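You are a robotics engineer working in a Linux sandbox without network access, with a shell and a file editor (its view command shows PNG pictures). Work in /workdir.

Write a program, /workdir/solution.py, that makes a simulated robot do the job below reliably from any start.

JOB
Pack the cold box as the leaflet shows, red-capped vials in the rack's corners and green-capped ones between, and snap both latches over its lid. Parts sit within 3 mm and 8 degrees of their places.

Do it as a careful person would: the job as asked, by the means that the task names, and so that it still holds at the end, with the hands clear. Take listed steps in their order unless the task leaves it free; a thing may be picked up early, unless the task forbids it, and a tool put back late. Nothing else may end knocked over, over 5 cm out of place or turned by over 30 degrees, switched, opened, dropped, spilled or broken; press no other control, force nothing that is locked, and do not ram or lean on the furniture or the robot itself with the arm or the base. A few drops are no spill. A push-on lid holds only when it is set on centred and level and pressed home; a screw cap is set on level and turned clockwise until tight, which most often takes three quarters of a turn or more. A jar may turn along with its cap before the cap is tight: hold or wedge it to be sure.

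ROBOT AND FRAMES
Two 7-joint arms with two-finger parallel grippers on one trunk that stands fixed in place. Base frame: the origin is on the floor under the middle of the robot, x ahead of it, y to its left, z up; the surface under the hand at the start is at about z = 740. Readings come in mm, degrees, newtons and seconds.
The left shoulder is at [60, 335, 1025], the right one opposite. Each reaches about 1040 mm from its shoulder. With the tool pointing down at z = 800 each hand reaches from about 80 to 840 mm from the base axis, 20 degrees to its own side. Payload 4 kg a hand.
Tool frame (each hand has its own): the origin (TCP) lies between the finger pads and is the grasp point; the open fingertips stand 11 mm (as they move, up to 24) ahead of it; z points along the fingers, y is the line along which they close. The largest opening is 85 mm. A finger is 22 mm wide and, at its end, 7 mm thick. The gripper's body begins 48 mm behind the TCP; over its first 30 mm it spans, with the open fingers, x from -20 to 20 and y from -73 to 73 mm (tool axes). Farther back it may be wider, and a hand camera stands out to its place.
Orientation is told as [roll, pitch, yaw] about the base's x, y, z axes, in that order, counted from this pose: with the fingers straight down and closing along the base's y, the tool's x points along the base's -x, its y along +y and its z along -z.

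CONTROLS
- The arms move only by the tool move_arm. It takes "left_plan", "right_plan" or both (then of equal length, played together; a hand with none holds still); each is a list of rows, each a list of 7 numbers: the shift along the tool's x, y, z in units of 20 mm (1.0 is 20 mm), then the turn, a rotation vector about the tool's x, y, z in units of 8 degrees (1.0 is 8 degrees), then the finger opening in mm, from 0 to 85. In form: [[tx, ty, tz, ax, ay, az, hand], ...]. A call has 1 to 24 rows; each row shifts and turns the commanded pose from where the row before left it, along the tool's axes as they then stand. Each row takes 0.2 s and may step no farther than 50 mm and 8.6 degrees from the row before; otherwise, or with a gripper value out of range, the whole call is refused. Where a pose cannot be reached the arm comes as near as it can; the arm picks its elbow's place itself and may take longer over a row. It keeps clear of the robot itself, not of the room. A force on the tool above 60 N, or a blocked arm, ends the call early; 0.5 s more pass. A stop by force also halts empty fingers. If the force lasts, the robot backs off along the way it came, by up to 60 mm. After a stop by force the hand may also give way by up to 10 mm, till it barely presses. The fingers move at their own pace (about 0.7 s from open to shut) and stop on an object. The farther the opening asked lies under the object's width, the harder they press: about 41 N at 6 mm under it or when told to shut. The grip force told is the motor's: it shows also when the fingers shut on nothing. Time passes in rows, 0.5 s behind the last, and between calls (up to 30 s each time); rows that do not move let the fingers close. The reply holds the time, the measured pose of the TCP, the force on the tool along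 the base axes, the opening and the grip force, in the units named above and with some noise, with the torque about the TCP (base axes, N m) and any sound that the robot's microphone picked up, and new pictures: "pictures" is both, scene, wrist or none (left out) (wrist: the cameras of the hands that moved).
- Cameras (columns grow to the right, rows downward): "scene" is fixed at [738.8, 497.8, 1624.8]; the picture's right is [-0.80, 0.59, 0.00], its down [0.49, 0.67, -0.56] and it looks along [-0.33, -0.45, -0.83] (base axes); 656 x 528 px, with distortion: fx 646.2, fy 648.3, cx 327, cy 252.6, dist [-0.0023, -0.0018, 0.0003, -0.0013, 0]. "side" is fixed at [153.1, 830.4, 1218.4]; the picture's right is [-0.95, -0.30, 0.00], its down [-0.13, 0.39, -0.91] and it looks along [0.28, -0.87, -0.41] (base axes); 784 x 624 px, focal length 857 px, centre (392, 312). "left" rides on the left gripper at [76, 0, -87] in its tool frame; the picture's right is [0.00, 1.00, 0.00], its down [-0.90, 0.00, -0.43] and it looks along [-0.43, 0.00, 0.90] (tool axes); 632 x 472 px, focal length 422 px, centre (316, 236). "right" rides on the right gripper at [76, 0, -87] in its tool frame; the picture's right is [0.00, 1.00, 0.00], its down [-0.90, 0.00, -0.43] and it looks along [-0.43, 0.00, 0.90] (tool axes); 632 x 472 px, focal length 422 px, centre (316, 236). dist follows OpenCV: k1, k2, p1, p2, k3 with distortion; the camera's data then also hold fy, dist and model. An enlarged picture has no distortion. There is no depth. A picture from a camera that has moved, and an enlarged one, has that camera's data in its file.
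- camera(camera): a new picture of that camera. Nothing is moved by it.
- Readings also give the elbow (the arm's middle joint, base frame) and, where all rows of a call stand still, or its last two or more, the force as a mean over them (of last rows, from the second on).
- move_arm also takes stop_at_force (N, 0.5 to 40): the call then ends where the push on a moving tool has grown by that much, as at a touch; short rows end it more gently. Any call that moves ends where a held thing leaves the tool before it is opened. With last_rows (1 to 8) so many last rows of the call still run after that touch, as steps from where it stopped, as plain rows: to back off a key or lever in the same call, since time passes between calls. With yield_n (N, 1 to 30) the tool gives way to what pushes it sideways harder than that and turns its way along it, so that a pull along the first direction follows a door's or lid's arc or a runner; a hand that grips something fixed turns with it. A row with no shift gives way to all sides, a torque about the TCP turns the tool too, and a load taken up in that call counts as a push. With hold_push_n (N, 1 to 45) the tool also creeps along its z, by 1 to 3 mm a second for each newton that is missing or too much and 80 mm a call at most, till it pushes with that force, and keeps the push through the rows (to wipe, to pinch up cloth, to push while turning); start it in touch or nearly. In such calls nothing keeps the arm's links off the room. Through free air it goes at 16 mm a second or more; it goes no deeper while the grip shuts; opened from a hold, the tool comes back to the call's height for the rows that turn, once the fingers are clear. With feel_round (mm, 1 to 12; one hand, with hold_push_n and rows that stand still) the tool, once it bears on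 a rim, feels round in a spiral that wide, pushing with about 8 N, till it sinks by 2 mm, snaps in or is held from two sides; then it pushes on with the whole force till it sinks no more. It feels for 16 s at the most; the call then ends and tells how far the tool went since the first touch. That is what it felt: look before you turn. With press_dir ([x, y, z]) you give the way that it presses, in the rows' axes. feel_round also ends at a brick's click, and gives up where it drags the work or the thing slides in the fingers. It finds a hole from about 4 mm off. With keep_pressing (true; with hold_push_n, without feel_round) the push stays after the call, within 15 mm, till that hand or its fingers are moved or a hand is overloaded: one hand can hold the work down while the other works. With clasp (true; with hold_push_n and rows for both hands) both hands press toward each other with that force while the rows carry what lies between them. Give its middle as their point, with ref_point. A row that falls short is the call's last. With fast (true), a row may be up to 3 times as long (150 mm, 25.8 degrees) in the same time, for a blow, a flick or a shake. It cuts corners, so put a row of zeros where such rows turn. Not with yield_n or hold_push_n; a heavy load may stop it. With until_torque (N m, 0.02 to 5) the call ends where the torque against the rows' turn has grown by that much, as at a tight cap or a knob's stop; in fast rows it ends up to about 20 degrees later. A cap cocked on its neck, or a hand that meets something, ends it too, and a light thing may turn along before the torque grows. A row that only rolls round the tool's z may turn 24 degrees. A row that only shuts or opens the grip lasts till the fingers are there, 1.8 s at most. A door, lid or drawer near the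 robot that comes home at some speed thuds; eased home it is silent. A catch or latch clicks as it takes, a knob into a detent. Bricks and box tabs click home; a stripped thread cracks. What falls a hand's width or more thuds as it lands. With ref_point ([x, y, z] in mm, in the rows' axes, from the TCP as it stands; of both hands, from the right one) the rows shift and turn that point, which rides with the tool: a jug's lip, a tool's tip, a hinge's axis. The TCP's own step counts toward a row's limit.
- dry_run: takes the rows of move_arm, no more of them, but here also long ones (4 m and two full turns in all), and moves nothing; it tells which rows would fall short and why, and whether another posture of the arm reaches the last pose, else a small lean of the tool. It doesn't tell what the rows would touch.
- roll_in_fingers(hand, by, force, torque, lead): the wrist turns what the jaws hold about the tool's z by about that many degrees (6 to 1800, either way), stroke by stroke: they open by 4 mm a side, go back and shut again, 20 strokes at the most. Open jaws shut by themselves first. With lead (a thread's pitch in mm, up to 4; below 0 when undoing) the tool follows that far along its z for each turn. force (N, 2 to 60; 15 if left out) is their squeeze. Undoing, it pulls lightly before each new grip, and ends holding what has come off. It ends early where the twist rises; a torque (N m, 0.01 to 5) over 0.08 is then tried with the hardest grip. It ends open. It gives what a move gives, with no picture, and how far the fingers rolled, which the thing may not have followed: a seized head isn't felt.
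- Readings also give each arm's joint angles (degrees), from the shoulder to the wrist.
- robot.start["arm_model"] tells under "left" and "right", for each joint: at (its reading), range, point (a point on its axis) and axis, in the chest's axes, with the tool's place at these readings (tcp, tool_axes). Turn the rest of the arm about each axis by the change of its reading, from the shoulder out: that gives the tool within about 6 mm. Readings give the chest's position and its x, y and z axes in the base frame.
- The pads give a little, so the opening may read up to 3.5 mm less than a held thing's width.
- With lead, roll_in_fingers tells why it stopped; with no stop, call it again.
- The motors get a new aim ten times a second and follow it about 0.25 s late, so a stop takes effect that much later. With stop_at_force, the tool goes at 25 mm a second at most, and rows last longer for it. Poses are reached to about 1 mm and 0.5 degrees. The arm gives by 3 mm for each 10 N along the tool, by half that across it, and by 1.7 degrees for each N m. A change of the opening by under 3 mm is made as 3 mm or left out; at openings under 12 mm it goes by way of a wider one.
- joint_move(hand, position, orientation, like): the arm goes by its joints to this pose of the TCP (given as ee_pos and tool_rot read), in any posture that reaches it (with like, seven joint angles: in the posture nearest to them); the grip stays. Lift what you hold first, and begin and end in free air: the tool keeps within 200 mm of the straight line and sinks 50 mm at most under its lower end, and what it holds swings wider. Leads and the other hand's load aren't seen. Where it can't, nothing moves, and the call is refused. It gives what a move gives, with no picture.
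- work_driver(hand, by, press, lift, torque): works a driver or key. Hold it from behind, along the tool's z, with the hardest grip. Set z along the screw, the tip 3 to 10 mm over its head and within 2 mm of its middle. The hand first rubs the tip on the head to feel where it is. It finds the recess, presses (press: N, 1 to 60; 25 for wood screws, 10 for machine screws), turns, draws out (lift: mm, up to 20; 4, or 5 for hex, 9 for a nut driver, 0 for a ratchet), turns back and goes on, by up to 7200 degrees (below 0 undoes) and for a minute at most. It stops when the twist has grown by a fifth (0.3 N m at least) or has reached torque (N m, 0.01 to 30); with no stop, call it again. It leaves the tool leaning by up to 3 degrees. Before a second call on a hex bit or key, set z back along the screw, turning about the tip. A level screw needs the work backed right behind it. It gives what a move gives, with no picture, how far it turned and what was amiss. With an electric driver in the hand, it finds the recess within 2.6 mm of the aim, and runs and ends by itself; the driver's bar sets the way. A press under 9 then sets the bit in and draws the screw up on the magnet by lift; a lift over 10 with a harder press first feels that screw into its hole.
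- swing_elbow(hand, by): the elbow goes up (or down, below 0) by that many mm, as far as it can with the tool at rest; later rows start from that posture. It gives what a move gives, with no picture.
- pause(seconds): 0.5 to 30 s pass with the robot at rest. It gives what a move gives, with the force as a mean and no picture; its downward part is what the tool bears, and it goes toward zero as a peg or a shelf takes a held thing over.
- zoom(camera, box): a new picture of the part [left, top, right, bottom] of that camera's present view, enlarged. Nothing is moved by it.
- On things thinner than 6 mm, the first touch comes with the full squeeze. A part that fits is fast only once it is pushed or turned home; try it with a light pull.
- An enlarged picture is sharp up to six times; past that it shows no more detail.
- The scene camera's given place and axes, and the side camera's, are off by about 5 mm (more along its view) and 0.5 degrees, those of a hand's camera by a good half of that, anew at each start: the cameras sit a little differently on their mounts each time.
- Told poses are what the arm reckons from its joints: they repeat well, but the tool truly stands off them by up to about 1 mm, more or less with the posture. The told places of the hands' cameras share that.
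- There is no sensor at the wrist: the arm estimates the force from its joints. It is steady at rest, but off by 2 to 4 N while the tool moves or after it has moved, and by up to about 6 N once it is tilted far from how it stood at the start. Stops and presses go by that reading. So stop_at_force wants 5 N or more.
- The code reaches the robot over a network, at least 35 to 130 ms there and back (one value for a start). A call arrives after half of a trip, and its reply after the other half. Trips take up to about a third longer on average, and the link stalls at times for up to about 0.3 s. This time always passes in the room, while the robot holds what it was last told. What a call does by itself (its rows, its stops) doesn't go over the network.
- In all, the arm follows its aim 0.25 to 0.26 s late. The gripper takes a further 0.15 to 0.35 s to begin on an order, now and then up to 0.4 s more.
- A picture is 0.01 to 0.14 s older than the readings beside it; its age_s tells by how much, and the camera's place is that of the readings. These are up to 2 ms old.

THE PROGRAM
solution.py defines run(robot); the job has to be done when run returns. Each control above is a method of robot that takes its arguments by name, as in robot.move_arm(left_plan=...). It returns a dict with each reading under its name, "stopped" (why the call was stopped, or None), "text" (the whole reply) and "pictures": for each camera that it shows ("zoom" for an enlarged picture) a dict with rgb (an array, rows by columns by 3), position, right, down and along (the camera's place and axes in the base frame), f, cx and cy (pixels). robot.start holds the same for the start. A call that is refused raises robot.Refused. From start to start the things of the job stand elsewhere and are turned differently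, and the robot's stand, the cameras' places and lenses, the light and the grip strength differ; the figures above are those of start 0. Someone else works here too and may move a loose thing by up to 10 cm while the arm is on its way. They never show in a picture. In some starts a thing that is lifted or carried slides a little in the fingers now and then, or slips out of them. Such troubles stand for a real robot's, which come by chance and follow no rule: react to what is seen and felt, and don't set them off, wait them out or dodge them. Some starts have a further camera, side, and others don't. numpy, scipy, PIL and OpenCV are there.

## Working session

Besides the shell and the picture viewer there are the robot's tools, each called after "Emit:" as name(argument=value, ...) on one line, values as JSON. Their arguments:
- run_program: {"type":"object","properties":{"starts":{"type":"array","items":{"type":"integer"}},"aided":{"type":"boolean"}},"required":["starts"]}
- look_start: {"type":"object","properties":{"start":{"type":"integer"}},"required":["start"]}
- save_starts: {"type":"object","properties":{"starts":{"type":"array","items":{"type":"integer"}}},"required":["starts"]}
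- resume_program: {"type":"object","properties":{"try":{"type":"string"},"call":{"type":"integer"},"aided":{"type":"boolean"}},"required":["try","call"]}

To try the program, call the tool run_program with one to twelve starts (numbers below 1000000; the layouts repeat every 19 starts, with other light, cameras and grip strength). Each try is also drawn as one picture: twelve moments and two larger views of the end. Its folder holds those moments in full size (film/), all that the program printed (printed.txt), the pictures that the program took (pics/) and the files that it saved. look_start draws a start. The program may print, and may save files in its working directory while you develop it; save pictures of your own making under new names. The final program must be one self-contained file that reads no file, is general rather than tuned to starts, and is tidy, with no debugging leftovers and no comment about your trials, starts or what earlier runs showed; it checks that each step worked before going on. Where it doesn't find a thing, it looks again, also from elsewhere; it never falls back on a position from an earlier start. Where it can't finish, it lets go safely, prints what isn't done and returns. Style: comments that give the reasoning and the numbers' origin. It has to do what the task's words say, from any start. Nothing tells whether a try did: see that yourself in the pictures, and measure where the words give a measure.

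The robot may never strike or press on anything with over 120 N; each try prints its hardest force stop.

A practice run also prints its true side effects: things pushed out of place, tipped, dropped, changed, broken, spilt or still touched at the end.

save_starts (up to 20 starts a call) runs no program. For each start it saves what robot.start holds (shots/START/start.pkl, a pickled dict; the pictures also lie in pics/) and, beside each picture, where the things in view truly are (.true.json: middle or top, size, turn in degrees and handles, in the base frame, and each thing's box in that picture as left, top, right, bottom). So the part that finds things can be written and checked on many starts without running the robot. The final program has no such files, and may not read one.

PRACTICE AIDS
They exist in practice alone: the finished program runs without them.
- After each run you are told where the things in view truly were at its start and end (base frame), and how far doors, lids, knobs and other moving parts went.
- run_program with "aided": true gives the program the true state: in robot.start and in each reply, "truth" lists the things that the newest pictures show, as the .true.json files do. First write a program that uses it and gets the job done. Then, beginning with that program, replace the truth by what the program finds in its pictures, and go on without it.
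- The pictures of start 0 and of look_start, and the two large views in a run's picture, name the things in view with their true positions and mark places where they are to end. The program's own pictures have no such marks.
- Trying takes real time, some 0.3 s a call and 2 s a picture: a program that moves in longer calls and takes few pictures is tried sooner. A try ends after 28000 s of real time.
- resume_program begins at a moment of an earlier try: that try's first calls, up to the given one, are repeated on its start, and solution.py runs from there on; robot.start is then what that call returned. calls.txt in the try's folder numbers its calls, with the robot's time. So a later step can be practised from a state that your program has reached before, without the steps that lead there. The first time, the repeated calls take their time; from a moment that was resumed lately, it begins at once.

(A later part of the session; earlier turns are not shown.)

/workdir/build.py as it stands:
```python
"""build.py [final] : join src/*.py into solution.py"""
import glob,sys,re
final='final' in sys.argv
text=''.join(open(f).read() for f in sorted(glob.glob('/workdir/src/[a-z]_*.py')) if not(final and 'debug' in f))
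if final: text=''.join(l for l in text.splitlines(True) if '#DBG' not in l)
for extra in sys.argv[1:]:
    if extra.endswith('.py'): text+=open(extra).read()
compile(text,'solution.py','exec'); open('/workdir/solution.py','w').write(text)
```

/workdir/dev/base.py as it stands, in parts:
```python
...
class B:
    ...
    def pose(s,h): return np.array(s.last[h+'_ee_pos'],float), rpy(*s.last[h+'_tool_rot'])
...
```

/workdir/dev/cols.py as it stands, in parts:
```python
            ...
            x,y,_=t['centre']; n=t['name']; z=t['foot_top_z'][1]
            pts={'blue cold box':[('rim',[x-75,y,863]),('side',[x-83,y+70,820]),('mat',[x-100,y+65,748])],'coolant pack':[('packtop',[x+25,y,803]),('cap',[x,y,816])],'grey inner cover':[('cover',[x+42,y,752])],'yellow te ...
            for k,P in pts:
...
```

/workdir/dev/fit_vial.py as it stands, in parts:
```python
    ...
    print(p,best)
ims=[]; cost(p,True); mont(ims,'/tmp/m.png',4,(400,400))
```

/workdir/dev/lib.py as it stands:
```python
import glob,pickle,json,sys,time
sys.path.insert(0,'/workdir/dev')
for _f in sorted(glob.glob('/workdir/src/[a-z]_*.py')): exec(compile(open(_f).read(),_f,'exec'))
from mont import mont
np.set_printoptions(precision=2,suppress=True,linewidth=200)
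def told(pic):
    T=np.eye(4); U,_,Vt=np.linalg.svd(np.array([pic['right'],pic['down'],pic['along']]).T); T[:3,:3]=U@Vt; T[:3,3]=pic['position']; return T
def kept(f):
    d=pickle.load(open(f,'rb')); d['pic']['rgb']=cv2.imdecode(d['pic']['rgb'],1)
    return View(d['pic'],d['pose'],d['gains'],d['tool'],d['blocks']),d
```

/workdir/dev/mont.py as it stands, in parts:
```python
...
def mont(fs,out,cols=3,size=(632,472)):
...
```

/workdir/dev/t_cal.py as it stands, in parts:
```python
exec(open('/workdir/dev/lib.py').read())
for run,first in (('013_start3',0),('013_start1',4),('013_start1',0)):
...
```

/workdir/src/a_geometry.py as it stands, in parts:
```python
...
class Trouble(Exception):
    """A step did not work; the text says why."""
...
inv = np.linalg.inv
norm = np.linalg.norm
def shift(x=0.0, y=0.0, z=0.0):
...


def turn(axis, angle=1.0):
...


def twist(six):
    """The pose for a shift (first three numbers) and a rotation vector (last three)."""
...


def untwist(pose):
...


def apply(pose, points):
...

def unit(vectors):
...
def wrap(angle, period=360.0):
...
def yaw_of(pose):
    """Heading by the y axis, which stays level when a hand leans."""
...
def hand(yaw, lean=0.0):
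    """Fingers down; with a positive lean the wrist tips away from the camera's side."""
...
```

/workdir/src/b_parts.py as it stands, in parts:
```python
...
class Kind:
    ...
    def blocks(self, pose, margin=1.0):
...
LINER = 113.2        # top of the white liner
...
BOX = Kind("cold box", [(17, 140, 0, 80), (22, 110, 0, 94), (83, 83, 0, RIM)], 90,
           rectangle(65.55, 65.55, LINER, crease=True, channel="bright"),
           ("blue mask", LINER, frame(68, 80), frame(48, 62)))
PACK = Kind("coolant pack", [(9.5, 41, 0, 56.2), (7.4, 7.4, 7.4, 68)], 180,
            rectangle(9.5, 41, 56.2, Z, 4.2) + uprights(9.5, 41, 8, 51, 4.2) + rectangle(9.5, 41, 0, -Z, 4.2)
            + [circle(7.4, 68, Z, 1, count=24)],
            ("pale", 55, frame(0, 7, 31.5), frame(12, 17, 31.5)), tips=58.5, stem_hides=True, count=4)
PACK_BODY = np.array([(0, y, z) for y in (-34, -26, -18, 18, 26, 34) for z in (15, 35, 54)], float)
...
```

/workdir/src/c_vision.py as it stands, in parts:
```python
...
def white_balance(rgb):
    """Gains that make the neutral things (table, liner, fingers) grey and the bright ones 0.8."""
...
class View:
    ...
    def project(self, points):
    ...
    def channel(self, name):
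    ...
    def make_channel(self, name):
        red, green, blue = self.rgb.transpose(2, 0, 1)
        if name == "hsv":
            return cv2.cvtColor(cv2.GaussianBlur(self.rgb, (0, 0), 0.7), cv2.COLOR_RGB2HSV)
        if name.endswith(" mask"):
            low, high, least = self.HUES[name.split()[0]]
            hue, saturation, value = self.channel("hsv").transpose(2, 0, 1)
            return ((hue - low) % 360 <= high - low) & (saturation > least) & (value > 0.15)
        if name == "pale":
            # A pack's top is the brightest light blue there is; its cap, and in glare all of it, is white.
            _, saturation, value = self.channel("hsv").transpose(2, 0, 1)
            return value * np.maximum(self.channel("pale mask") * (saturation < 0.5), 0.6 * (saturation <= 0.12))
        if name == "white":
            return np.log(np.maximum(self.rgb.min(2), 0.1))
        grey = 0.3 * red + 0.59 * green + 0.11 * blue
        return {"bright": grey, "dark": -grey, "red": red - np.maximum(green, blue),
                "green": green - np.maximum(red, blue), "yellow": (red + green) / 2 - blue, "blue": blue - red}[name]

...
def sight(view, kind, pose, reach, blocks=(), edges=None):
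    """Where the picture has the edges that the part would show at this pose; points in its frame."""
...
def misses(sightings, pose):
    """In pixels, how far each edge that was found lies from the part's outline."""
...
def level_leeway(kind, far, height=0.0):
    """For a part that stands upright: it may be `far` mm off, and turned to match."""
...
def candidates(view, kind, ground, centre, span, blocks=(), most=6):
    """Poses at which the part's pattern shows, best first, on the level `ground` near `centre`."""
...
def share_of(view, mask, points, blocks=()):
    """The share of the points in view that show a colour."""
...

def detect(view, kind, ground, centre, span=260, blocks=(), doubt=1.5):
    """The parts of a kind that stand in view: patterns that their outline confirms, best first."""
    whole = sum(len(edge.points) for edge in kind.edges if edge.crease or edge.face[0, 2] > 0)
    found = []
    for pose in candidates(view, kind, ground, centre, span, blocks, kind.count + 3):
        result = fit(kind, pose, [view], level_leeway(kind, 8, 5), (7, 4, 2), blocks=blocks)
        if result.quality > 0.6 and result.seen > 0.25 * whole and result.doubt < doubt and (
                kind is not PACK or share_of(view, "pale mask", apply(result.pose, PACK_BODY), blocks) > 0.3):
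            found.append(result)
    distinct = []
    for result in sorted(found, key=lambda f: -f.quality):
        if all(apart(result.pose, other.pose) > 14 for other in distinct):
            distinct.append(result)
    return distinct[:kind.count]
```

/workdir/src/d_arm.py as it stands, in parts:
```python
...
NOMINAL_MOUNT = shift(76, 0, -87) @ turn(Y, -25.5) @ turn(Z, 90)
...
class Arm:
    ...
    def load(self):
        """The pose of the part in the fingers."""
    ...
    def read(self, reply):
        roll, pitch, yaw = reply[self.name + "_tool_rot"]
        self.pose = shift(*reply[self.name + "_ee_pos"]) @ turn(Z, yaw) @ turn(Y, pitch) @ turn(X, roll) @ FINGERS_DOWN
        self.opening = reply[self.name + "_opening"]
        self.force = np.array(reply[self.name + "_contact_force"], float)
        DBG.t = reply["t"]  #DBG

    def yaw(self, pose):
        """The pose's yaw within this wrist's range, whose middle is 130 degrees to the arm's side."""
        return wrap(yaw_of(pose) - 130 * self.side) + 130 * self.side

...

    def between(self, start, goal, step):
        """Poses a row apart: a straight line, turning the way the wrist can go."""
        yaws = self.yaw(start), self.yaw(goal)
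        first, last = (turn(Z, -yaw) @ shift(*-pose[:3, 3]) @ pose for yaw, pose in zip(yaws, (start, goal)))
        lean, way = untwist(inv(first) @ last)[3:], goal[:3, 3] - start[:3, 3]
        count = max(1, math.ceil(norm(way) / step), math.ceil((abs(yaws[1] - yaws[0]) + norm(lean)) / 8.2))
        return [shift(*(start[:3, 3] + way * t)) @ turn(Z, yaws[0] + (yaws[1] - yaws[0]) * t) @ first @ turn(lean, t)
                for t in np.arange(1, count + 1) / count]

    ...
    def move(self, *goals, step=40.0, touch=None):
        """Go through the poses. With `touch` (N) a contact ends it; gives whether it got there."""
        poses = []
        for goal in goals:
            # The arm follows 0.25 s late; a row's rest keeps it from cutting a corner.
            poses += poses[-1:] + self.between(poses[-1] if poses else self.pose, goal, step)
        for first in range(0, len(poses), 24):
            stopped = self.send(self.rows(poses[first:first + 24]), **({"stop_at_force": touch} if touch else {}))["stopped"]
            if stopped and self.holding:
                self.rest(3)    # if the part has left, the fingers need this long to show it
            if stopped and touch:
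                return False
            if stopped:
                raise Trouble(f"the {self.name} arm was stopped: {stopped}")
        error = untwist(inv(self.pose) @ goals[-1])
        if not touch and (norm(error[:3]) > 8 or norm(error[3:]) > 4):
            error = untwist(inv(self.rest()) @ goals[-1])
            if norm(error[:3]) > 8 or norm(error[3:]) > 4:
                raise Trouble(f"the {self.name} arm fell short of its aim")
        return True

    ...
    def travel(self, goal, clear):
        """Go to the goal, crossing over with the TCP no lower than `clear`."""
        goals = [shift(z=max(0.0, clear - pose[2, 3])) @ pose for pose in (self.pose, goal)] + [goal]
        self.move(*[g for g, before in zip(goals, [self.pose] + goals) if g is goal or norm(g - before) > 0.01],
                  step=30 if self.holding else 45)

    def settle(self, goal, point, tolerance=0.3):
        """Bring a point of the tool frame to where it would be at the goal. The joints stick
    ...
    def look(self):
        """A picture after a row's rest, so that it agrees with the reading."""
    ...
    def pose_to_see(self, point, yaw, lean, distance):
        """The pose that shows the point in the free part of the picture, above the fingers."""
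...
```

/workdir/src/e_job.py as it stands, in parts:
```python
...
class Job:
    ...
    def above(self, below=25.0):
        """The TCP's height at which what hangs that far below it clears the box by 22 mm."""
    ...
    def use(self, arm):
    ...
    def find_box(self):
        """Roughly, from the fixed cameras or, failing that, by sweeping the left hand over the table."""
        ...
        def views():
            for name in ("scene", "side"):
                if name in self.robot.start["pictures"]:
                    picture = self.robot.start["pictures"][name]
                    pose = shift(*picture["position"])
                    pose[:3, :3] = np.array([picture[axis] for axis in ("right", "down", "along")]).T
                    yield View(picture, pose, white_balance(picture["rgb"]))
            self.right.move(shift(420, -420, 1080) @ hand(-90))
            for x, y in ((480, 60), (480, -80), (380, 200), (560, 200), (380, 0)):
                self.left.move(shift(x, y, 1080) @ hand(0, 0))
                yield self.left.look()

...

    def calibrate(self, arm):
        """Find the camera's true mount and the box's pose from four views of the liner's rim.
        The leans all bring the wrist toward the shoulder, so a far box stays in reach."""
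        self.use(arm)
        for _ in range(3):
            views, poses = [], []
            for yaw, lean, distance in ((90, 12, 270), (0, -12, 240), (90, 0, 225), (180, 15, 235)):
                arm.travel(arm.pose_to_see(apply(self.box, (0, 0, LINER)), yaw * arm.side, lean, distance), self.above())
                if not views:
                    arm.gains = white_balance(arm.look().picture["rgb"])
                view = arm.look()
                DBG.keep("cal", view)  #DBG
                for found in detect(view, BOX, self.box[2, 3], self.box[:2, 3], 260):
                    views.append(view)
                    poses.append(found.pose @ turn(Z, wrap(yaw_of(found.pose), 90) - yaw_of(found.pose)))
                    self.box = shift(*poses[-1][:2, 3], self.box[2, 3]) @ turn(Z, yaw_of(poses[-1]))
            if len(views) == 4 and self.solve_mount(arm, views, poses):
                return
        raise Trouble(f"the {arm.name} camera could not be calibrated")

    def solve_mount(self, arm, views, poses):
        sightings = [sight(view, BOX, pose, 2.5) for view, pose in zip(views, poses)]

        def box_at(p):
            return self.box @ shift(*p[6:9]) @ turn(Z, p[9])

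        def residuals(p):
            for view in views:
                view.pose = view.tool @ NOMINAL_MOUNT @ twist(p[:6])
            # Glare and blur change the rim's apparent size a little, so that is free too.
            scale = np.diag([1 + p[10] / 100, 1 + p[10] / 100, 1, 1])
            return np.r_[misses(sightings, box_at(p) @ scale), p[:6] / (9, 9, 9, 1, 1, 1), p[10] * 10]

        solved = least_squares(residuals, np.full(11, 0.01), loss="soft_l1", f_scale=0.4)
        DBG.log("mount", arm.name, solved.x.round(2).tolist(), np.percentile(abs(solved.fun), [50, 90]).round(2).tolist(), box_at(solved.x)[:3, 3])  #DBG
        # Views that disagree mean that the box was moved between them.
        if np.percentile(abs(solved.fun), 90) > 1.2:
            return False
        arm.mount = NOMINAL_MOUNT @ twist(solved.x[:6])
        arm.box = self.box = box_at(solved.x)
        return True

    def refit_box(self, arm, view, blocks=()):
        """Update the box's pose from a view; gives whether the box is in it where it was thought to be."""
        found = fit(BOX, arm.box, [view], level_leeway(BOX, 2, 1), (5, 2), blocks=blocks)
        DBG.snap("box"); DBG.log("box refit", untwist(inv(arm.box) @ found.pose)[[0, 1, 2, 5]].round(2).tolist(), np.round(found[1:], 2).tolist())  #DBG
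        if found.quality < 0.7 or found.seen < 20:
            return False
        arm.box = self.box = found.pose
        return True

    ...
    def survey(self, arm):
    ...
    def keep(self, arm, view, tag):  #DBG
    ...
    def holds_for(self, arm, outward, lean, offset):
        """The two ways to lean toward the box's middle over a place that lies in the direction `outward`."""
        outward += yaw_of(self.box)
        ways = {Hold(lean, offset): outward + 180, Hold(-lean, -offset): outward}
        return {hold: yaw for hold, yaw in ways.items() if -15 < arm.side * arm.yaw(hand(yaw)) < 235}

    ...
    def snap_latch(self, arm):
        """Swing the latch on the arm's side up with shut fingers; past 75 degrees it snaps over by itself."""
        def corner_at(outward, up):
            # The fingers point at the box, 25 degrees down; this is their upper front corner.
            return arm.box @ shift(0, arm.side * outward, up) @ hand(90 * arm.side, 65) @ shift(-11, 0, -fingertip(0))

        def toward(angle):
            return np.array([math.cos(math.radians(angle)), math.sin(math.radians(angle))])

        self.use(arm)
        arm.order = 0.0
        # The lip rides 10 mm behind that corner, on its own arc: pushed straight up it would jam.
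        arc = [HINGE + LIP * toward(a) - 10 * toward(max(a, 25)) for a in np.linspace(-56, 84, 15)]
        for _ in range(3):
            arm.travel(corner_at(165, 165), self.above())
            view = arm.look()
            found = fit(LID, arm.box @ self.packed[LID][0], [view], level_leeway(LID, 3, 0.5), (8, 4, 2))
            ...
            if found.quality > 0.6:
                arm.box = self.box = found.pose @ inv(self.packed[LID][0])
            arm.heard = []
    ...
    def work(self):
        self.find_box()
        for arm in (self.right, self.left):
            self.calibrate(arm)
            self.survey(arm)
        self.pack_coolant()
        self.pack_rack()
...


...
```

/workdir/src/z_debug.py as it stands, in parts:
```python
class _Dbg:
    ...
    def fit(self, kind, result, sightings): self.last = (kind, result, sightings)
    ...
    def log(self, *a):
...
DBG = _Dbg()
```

```bash
cd /workdir; python3 - <<'E'
exec(open('/workdir/dev/lib.py').read())
fs=sorted(glob.glob('runs/013_start2/v*survey.pkl'))
ims=[]
for f in fs[2:4]:
    v,d=kept(f); print(v.gains)
    ims+= [v.picture['rgb'], np.repeat((np.clip(v.channel('pale'),0,1)*255).astype(np.uint8)[...,None],3,2)]
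    box=shift(475,-70,748)
    for p in candidates(v,PACK,748,(340,190),200,BOX.blocks(box),7):
        r=fit(PACK,p,[v],level_leeway(PACK,8,5),(7,4,2),blocks=BOX.blocks(box))
        print(p[:2,3],round(yaw_of(p)),r.pose[:3,3],round(yaw_of(r.pose)),np.round(r[1:],2),round(share_of(v,"pale mask",apply(r.pose,PACK_BODY)),2))
    uv=v.project(np.array([(338+25,216,748+56.),(338+25,216-9,748+30.),(338,240,748),(338+25,216+9,748+30.)])).astype(int)
    print([ (v.picture['rgb'][b,a],v.channel('hsv')[b,a]) for a,b in uv if 0<=b<472 and 0<=a<632])
mont(ims,'/tmp/m.png',2)
E
```

```text
[0. 0. 0.]
[338.75  97.5 ] -90 [337.39  98.03 732.27] -91 [ 0.33 32.    0.6 ] 0.69
[340.   153.75] -82 [338.84 155.59 738.3 ] -74 [ 0.29 28.    0.83] 0.8
[437.5 170. ] 68 [439.12 178.73 749.92] 64 [ 0.15 12.    1.86] 0.1
[466.25 153.75] 60 [465.04 155.38 748.  ] 61 [0.01 1.   8.25] 0.06
[336.25 203.75] -90 [337.96 209.95 736.74] -90 [ 0.49 47.    0.94] 1.0
[272.5  32.5] 0 [267.63  31.52 750.41] 0 [ 0.21 20.    1.59] 0.0
[272.5   13.75] 0 [268.07   8.91 751.76] 0 [ 0.22 21.    1.69] 0.0
[(array([219, 255, 255], dtype=uint8), array([187.92,   0.16,   0.81], dtype=float32)), (array([ 62, 100, 117], dtype=uint8), array([201.28,   0.48,   0.37], dtype=float32)), (array([100, 133, 154], dtype=uint8), array([205.55,   0.37,   0.49], dtype=float32)), (array([201, 246, 255], dtype=uint8), array([196.96,   0.24,   0.79], dtype=float32))]
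[0. 0. 0.]
[342.5 217.5] -90 [337.52 216.55 749.2 ] -90 [ 0.82 79.    0.47] 0.02
[342.5 165. ] -90 [337.74 163.55 749.27] -90 [ 0.93 88.    0.41] 0.04
[343.75 121.25] -90 [340.68 114.74 742.37] -88 [ 0.44 42.    0.89] 0.56
[342.5 265. ] -90 [337.53 269.25 749.78] -90 [ 0.98 93.    0.44] 0.13
[282.5  108.75] 0 [282.6  106.12 748.54] 8 [ 0.18 12.    2.11] 0.0
[282.5 135. ] 0 [280.96 134.28 748.68] 5 [ 0.14 13.    2.11] 0.0
[361.25 216.25] -90 [353.06 216.41 751.95] -90 [ 0.53 51.    1.03] 0.22
[(array([252, 253, 251], dtype=uint8), array([242.33,   0.02,   0.81], dtype=float32)), (array([56, 86, 99], dtype=uint8), array([200.47,   0.38,   0.38], dtype=float32)), (array([ 80, 101, 105], dtype=uint8), array([192.95,   0.25,   0.34], dtype=float32)), (array([255, 255, 255], dtype=uint8), array([230.38,   0.03,   0.81], dtype=float32))]
```

View /tmp/m.png

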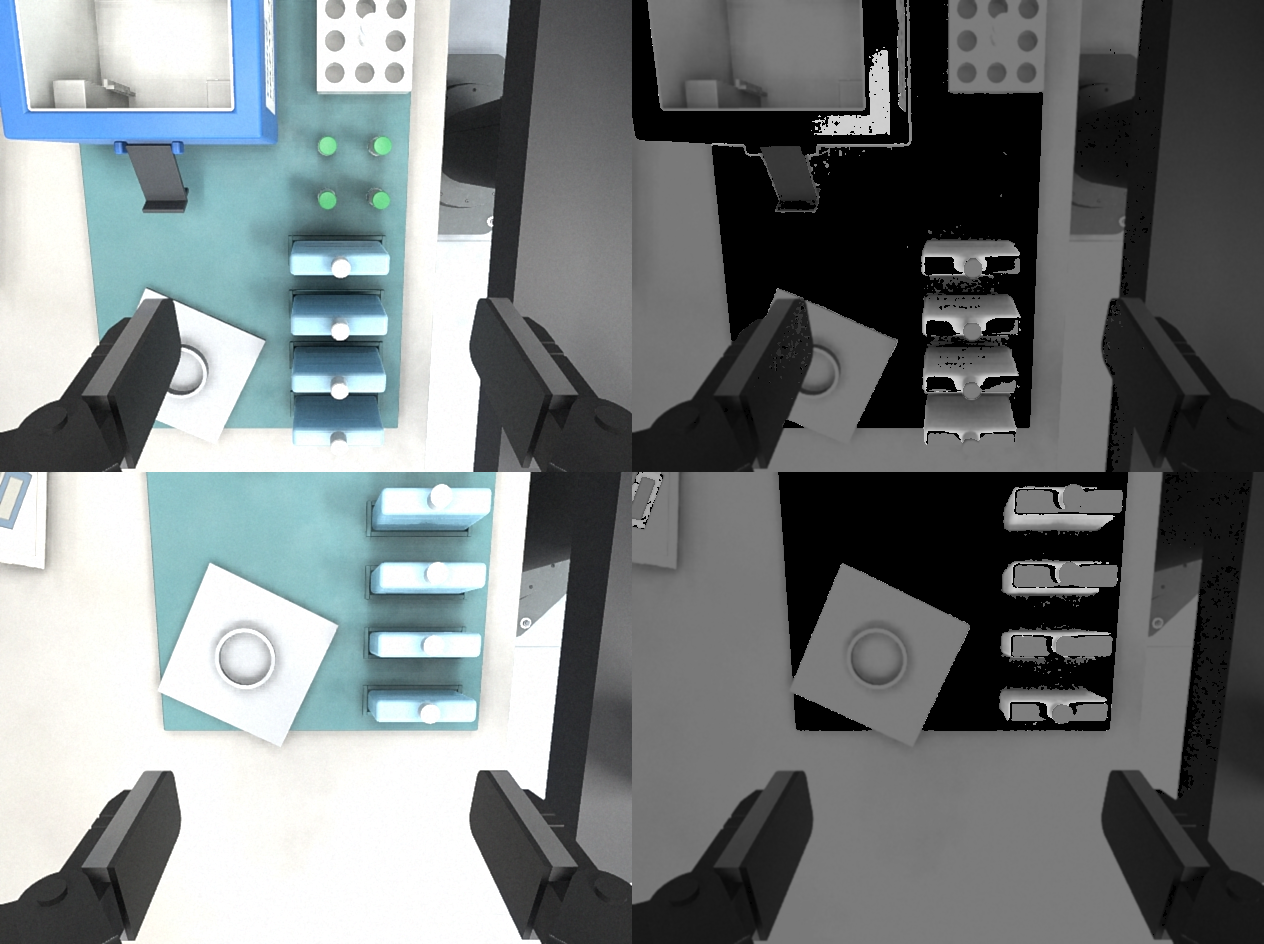

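```bash
cd /workdir; cat dev/test_det.py; nproc; python3 - <<'E'
p='src/c_vision.py'; s=open(p).read()
a=s.index('        if name == "pale":'); b=s.index('        if name == "white":')
s=s[:a]+'''        if name == "icy":
            # The packs' light blue, which glare turns into cyan or white.
            return np.maximum(self.channel("pale mask"), self.picture["rgb"][..., 2] >= 248)
        if name == "pale":
            # A pack's top is the brightest such thing there is; other bright things count less.
            return blue * (0.6 + 0.4 * self.channel("icy"))
'''+s[b:]
s=s.replace('share_of(view, "pale mask", apply','share_of(view, "icy", apply')
s=s.replace("kind.count + 3)","2 * kind.count + 2)")
open(p,'w').write(s)
E
```

```text
exec(open('/workdir/dev/lib.py').read())
import collections
bad=[];st=collections.Counter();t0=time.time()
for s in range(int(sys.argv[1]),int(sys.argv[2])):
    d=pickle.load(open(f'/workdir/shots/{s}/start.pkl','rb'))
    tr={}
    for f in glob.glob(f'/workdir/shots/{s}/pics/*.true.json'):
        for t in json.load(open(f))['things']: tr[tuple(t['centre'])]=t
    tr=list(tr.values()); b=[t for t in tr if 'box' in t['name'] and 'cold' in t['name']][0]
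    B=shift(*b['centre'][:2],748)@turn(Z,b['yaw']+90)
    for h in('left','right'):
        tool=shift(*d[h+'_ee_pos'])@hand(0); pic=d['pictures'][h]
        v=View(pic,told(pic),white_balance(pic['rgb']),tool,finger_blocks(tool,85,1))
        for k in (BOX,)+PARTS:
            blocks=[] if k is BOX else BOX.blocks(B)
            res=detect(v,k,748,tool[:2,3]+[20,0],330,blocks)
            T=[t for t in tr if k.name in t['name']]
            if k is LID:
                st[k.name,'found',h]+=len(res); continue
            for r in res:
                if not any(norm(r.pose[:2,3]-t['centre'][:2])<12 and (not k.period or abs(wrap(yaw_of(r.pose)-t['yaw']-(90 if k is PACK else 0),k.period))<4) for t in T):
                    st[k.name,'false']+=1; fit(k,r.pose,[v],[0]*6,(2,),blocks=blocks); im=DBG.draw(); cv2.putText(im,f'F {s}{h} {k.name} {r.quality:.2f}',(3,20),0,.7,(255,255,0),2); bad.append(im)
            for t in T:
                P=shift(*t['centre'][:2],748)@turn(Z,t['yaw']+(90 if k is PACK else 0)); hx,hy=k.solids[0][:2]
                if k is BOX: hx=hy=66
                if v.sees(apply(P,[(a*hx,c*hy,k.pattern[1]) for a in(-1,1) for c in(-1,1)]),blocks,8).all():
                    ok=any(norm(r.pose[:2,3]-t['centre'][:2])<12 for r in res); st[k.name,'hit' if ok else 'miss']+=1
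                    if not ok:
                        r=fit(k,P,[v],level_leeway(k,8,5),(7,4,2),blocks=blocks); im=DBG.draw(); cv2.putText(im,f'M {s}{h} {k.name} {r.quality:.2f}',(3,20),0,.7,(255,255,0),2); bad.append(im)
print(sorted(st.items()),time.time()-t0)
if bad: mont(bad[:32],'/workdir/pics/m.png',8,(230,230))
2
```

```bash
cd /workdir; (timeout 560 python3 dev/test_det.py 0 19 > /tmp/a.txt 2>&1; cp pics/m.png /tmp/m.png); cat /tmp/a.txt; python3 - <<'E'
exec(open('/workdir/dev/lib.py').read())
for f in sorted(glob.glob('runs/013_start2/v*survey.pkl'))[2:4]:
    v,d=kept(f)
    print([(r.pose[:3,3].round(),round(r.quality,2)) for r in detect(v,PACK,748,(340,190),300,BOX.blocks(shift(475,-70,748)))])
E
```

```text
[(('cold box', 'false'), 1), (('cold box', 'hit'), 7), (('coolant pack', 'hit'), 24), (('green-capped vial', 'hit'), 25), (('green-capped vial', 'miss'), 37), (('inner cover', 'hit'), 16), (('lid', 'found', 'left'), 0), (('lid', 'found', 'right'), 19), (('red-capped vial', 'hit'), 40), (('red-capped vial', 'miss'), 7), (('temperature logger', 'hit'), 3), (('vial rack', 'hit'), 9)] 103.00515127182007
[(array([337., 111., 750.]), 0.97), (array([337., 164., 750.]), 0.9), (array([337., 217., 749.]), 0.89)]
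[(array([338., 111., 749.]), 0.97), (array([338., 269., 750.]), 0.97), (array([338., 164., 749.]), 0.93), (array([338., 217., 749.]), 0.82)]
```

View /tmp/m.png

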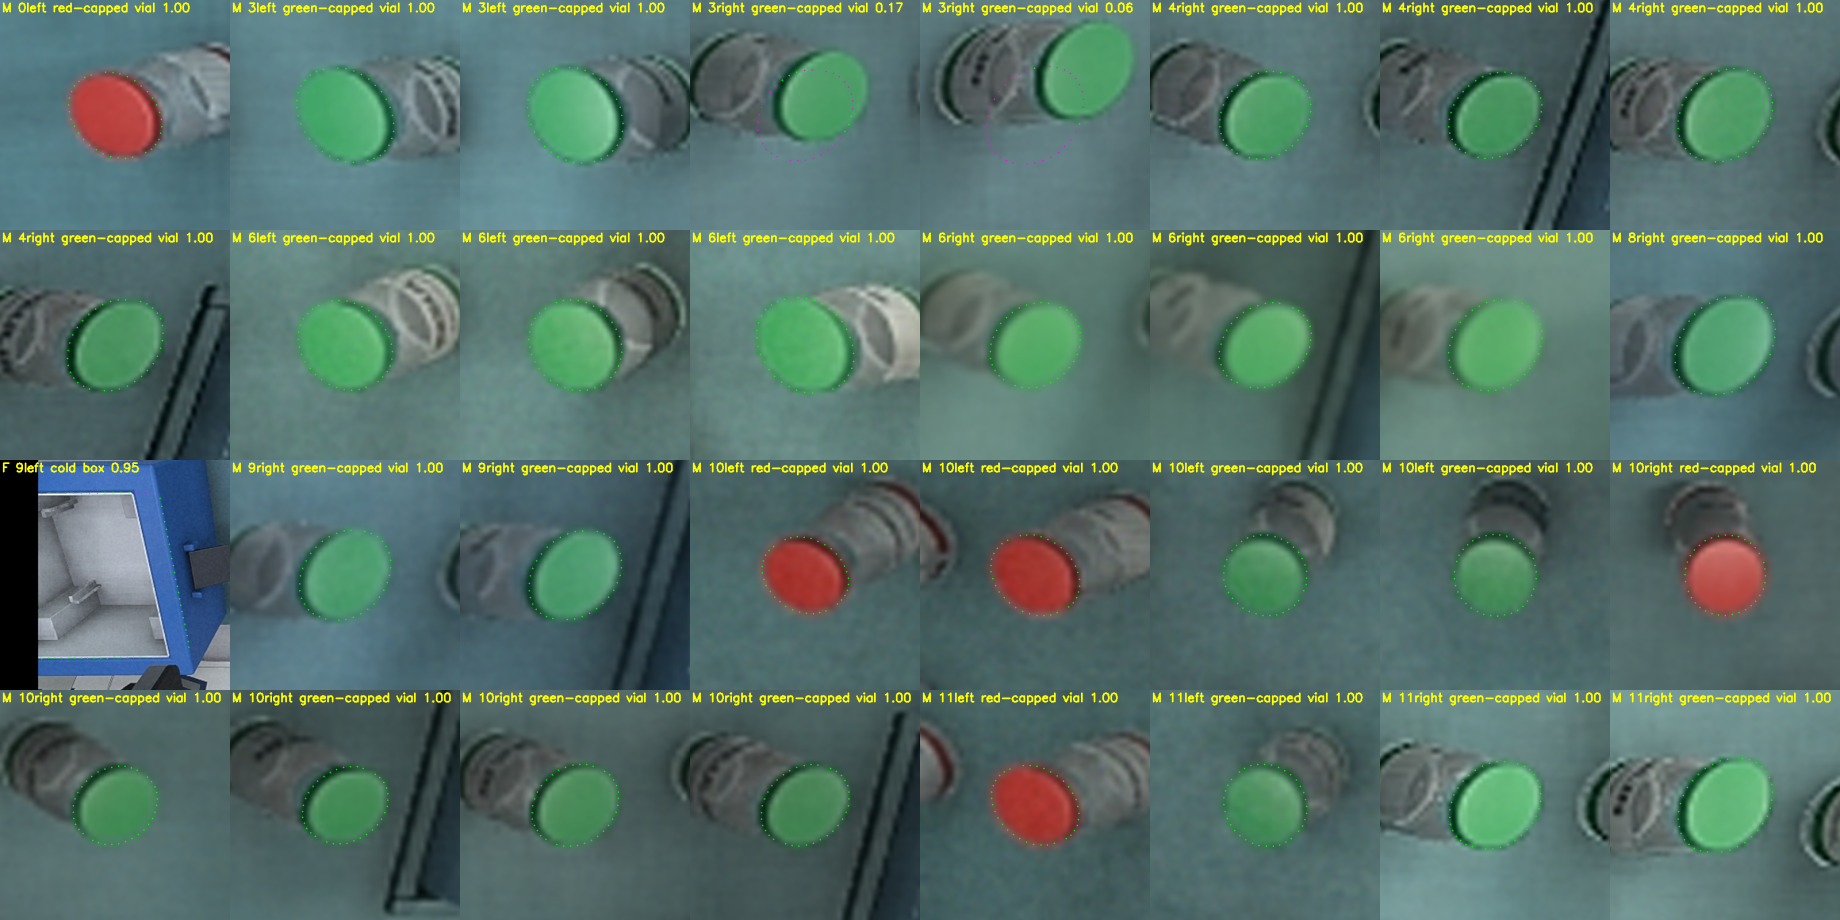

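```bash
cd /workdir; python3 - <<'E'
import json,glob,numpy as np
for s in range(19):
    tr={}
    for f in glob.glob(f'shots/{s}/pics/*.true.json'):
        for t in json.load(open(f))['things']: tr[t['name']+str(t['centre'])]=t
    b=[t for t in tr.values() if t['name']=='blue cold box'][0]['centre']
    d=[np.hypot(b[0]-60,b[1]-335*k) for k in (1,-1)]
    print(s,b[:2],np.round(d),end=' | ')
p='src/c_vision.py'; s=open(p).read()
s=s.replace("level_leeway(kind, 8, 5), (7, 4, 2), blocks=blocks)","level_leeway(kind, 8, 6 if kind is BOX else 1.5), (7, 4, 2), blocks=blocks)")
s=s.replace("result.seen > 0.25 * whole and","result.seen > (0.6 if kind is BOX else 0.25) * whole and").replace("doubt=1.5):","doubt=2.0):")
open(p,'w').write(s)

p='src/d_arm.py'; s=open(p).read()
a=s.index('    def yaw(self'); b=s.index('    def between(self')
s=s[:a]+'''    def to_wrist(self, pose):
        """From the shoulder to the wrist, which lies 310 mm behind the TCP."""
        return apply(pose, (0, 0, -310)) - self.shoulder

    def heading(self, pose):
        return math.degrees(math.atan2(*self.to_wrist(pose)[1::-1]))

    def yaw(self, pose):
        """The pose's yaw, counted without passing the last joint's stop. With the elbow up,
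        that stop is where the camera's side faces the shoulder."""
        return self.heading(pose) + (yaw_of(pose) - self.heading(pose)) % 360

    def reaches(self, pose):
        """By the arm's model the wrist can be 243 to 735 mm from the shoulder."""
        return 255 < norm(self.to_wrist(pose)) < 725 and 20 < self.yaw(pose) - self.heading(pose) < 340

    def take_posture(self):
        """The arms start in various postures. Go up, and into the one with the elbow on top."""
        self.move(shift(z=1130 - self.pose[2, 3]) @ self.pose)
        try:
            self.read(self.robot.joint_move(hand=self.name, position=[470, 335 * self.side, 1130],
                                            orientation=[0, 0, 90 * self.side], like=[0, 15, 0, 75, 0, 90, 90]))
        except self.robot.Refused as refusal:
            raise Trouble(f"the {self.name} arm could not take its posture: {refusal}")

    def raise_elbow(self):
        """The elbow drifts as the hand turns; far to the side it could meet the room."""
        sideways = (self.elbow - self.shoulder) @ unit(np.cross(Z, self.to_wrist(self.pose)))
        if abs(sideways) > 70:
            self.read(self.robot.swing_elbow(hand=self.name, by=200))
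            DBG.log("elbow", self.name, round(sideways), round((self.elbow - self.shoulder) @ unit(np.cross(Z, self.to_wrist(self.pose)))), self.joints)  #DBG

'''+s[b:]
s=s.replace('''        self.opening = reply[self.name + "_opening"]
''','''        self.opening = reply[self.name + "_opening"]
        self.elbow = np.array(reply[self.name + "_elbow"], float)
        self.joints = np.round(reply[self.name + "_joint angles"])  #DBG
        with open("joints.txt", "a") as f: print(reply["t"], self.name, *self.pose[:3, 3].round(), round(yaw_of(self.pose)), *self.elbow.round(), *self.joints, file=f)  #DBG
''')
s=s.replace('''                  step=30 if self.holding else 45)
''','''                  step=30 if self.holding else 45)
        self.raise_elbow()
''')
s=s.replace('''raise Trouble(f"the {self.name} arm fell short of its aim")''','''DBG.log("SHORT", error, goals[-1][:3, 3], self.joints)  #DBG
                raise Trouble(f"the {self.name} arm fell short of its aim")''')
open(p,'w').write(s)

p='src/e_job.py'; s=open(p).read()
a=s.index('    def calibrate(self'); b=s.index('    def refit_box(self')
s=s[:a]+'''    def calibrate(self, arm):
        """Find the camera's true mount and the box's pose from four views of the liner's rim.
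        The leans all bring the wrist toward the shoulder, so a far box stays in reach. The
        steps aside tell a rolled camera from a turned box."""
        self.use(arm)
        for _ in range(3):
            views, poses = [], []
            for yaw, lean, distance, aside in ((90, 12, 270, 45), (10, -12, 240, 0), (90, 0, 235, -45), (180, 15, 235, 0)):
                goal = arm.pose_to_see(apply(self.box, (0, 0, LINER)), yaw * arm.side, lean, distance)
                arm.travel(goal @ shift(y=-aside * arm.side), self.above())
                if not views:
                    arm.gains = white_balance(arm.look().picture["rgb"])
                view = arm.look()
                DBG.keep("cal", view)  #DBG
                for found in detect(view, BOX, self.box[2, 3], self.box[:2, 3], 260):
                    pose = found.pose @ turn(Z, wrap(yaw_of(found.pose), 90) - yaw_of(found.pose))
                    self.box = shift(*pose[:2, 3], self.box[2, 3]) @ turn(Z, yaw_of(pose))
                    views.append(view)
                    poses.append(fit(BOX, pose, [view], (3, 3, 3, 1, 1, 1), (2,)).pose)
            if len(views) == 4 and self.solve_mount(arm, views, poses):
                return
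        raise Trouble(f"the {arm.name} camera could not be calibrated")

    def solve_mount(self, arm, views, poses):
        """The unknowns are the mount, the box's pose and each view's own small error, every one
        in units of how far it is expected to be off."""
        sightings = [sight(view, BOX, pose, 2) for view, pose in zip(views, poses)]

        def solution(p):
            return (NOMINAL_MOUNT @ twist(p[:6] * (3, 3, 3, 0.3, 0.3, 0.3)),
                    self.box @ shift(*(20 * p[6:9])) @ turn(Z, 5 * p[9]))

        def residuals(p):
            mount, box = solution(p)
            for view, error in zip(views, p[10:].reshape(-1, 6)):
                view.pose = view.tool @ twist(error * (0.25, 0.25, 0.25, 0.05, 0.05, 0.05)) @ mount
            # An edge is found to 0.4 pixels; one that is much farther off is some other edge.
            return np.r_[np.arcsinh(misses(sightings, box) / 0.4), p]

        solved = least_squares(residuals, np.zeros(10 + 6 * len(views)), method="lm", max_nfev=400)
        DBG.log("mount", arm.name, untwist(inv(NOMINAL_MOUNT) @ solution(solved.x)[0]).round(2).tolist(), "own", abs(solved.x[10:]).max().round(1), np.percentile(abs(solved.fun), [50, 90]).round(2).tolist(), solution(solved.x)[1][:3, 3], round(yaw_of(solution(solved.x)[1]), 2))  #DBG
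        # Views that disagree mean that the box was moved between them.
        if abs(solved.x[10:]).max() > 5 or np.percentile(abs(solved.fun), 90) > 1.8:
            return False
        arm.mount, arm.box = solution(solved.x)
        self.box = arm.box
        return True

'''+s[b:]
s=s.replace('''            self.right.move(shift(420, -420, 1080) @ hand(-90))
            for x, y in ((480, 60), (480, -80), (380, 200), (560, 200), (380, 0)):
                self.left.move(shift(x, y, 1080) @ hand(0, 0))''','''            for x, y in ((520, 60), (480, -60), (380, 200), (560, 200), (380, 0)):
                self.left.move(shift(x, y, 1130) @ hand(90, 15))''')
s=s.replace('''        return {hold: yaw for hold, yaw in ways.items() if -15 < arm.side * arm.yaw(hand(yaw)) < 235}''','''        middle = shift(*self.box[:2, 3], self.above())
        return {hold: yaw for hold, yaw in ways.items() if 25 < (yaw - arm.heading(middle)) % 360 < 335}''')
s=s.replace('''            arm.travel(corner_at(165, 165), self.above())
''','''            # Lean over by stages, so that the elbow is kept up.
            for lean in (15, 40, 65):
                arm.travel(corner_at(165, 165, lean), self.above(0))
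''')
s=s.replace("def corner_at(outward, up):","def corner_at(outward, up, lean=65):").replace("hand(90 * arm.side, 65) @","hand(90 * arm.side, lean) @")
s=s.replace('''        self.find_box()
        for arm''','''        for arm in (self.right, self.left):
            arm.take_posture()
        self.find_box()
        for arm''')
open(p,'w').write(s)
E
python3 build.py; cat > dev/t_cal.py <<'E'
exec(open('/workdir/dev/lib.py').read())
class A: pass
DBG.log=print
for run in ('013_start3','013_start1','013_start2','010_start0'):
  for first in (0,4):
    fs=sorted(glob.glob(f'/workdir/runs/{run}/v*_cal.pkl'))[first:first+4]
    j=Job.__new__(Job); a=A(); a.name=run; views=[];poses=[]
    for f in fs:
        v,d=kept(f); v.pose=v.tool@NOMINAL_MOUNT
        r=detect(v,BOX,748,v.tool[:2,3],260)[0]; pose=r.pose@turn(Z,wrap(yaw_of(r.pose),90)-yaw_of(r.pose))
        j.box=shift(*pose[:2,3],748)@turn(Z,yaw_of(pose)); views.append(v); poses.append(fit(BOX, pose, [v], (3, 3, 3, 1, 1, 1), (2,)).pose)
    t=time.time(); j.solve_mount(a,views,poses); print(round(time.time()-t,1))
E
python3 dev/t_cal.py
```

```text
0 [525.0, 16.0] [564. 583.] | 1 [432.0, -42.0] [530. 474.] | 2 [475.0, -70.0] [580. 492.] | 3 [538.0, 8.0] [579. 588.] | 4 [483.0, 64.0] [502. 581.] | 5 [528.0, 30.0] [559. 594.] | 6 [582.0, 30.0] [605. 637.] | 7 [482.0, -120.0] [621. 474.] | 8 [482.0, -20.0] [551. 527.] | 9 [480.0, -73.0] [586. 495.] | 10 [622.0, 8.0] [650. 658.] | 11 [539.0, 24.0] [571. 599.] | 12 [529.0, 83.0] [532. 628.] | 13 [482.0, -20.0] [551. 527.] | 14 [432.0, 30.0] [481. 521.] | 15 [527.0, -75.0] [621. 534.] | 16 [533.0, 4.0] [577. 582.] | 17 [428.0, -109.0] [577. 432.] | 18 [531.0, -86.0] [632. 533.] | mount 013_start3 [0.1, 1.92, 1.39, -0.41, -0.47, -0.19] own 1.1 [0.18, 0.49] [538.19   8.33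 747.48] 0.27
0.1
mount 013_start3 [0.84, 2.67, 3.42, -0.18, -0.18, -0.04] own 0.7 [0.18, 0.42] [537.24   7.33 747.93] -0.02
0.1
mount 013_start1 [0.48, -4.23, -0.41, 0.07, -0.2, -0.16] own 0.7 [0.22, 0.49] [433.16 -41.86 747.81] 2.85
0.1
mount 013_start1 [0.8, 0.76, -0.74, 0.02, 0.04, -0.05] own 0.9 [0.22, 0.43] [431.55 -41.38 747.5 ] 3.14
0.1
mount 013_start2 [1.74, -2.6, -1.12, -0.04, -0.12, -0.14] own 0.7 [0.2, 0.46] [475.49 -70.12 748.23] 0.37
0.1
mount 013_start2 [-2.51, 1.28, -1.33, -0.05, -0.08, 0.15] own 0.7 [0.16, 0.46] [474.78 -70.1  747.78] 0.03
0.1
mount 010_start0 [0.55, 1.48, 0.37, 0.27, 0.0, 0.1] own 0.8 [0.16, 0.39] [525.33  16.07 747.6 ] 0.61
0.1
mount 010_start0 [-0.76, 0.26, -3.19, 0.3, 0.0, 0.16] own 0.6 [0.2, 0.41] [525.25  16.14 747.34] 0.78
0.1
```

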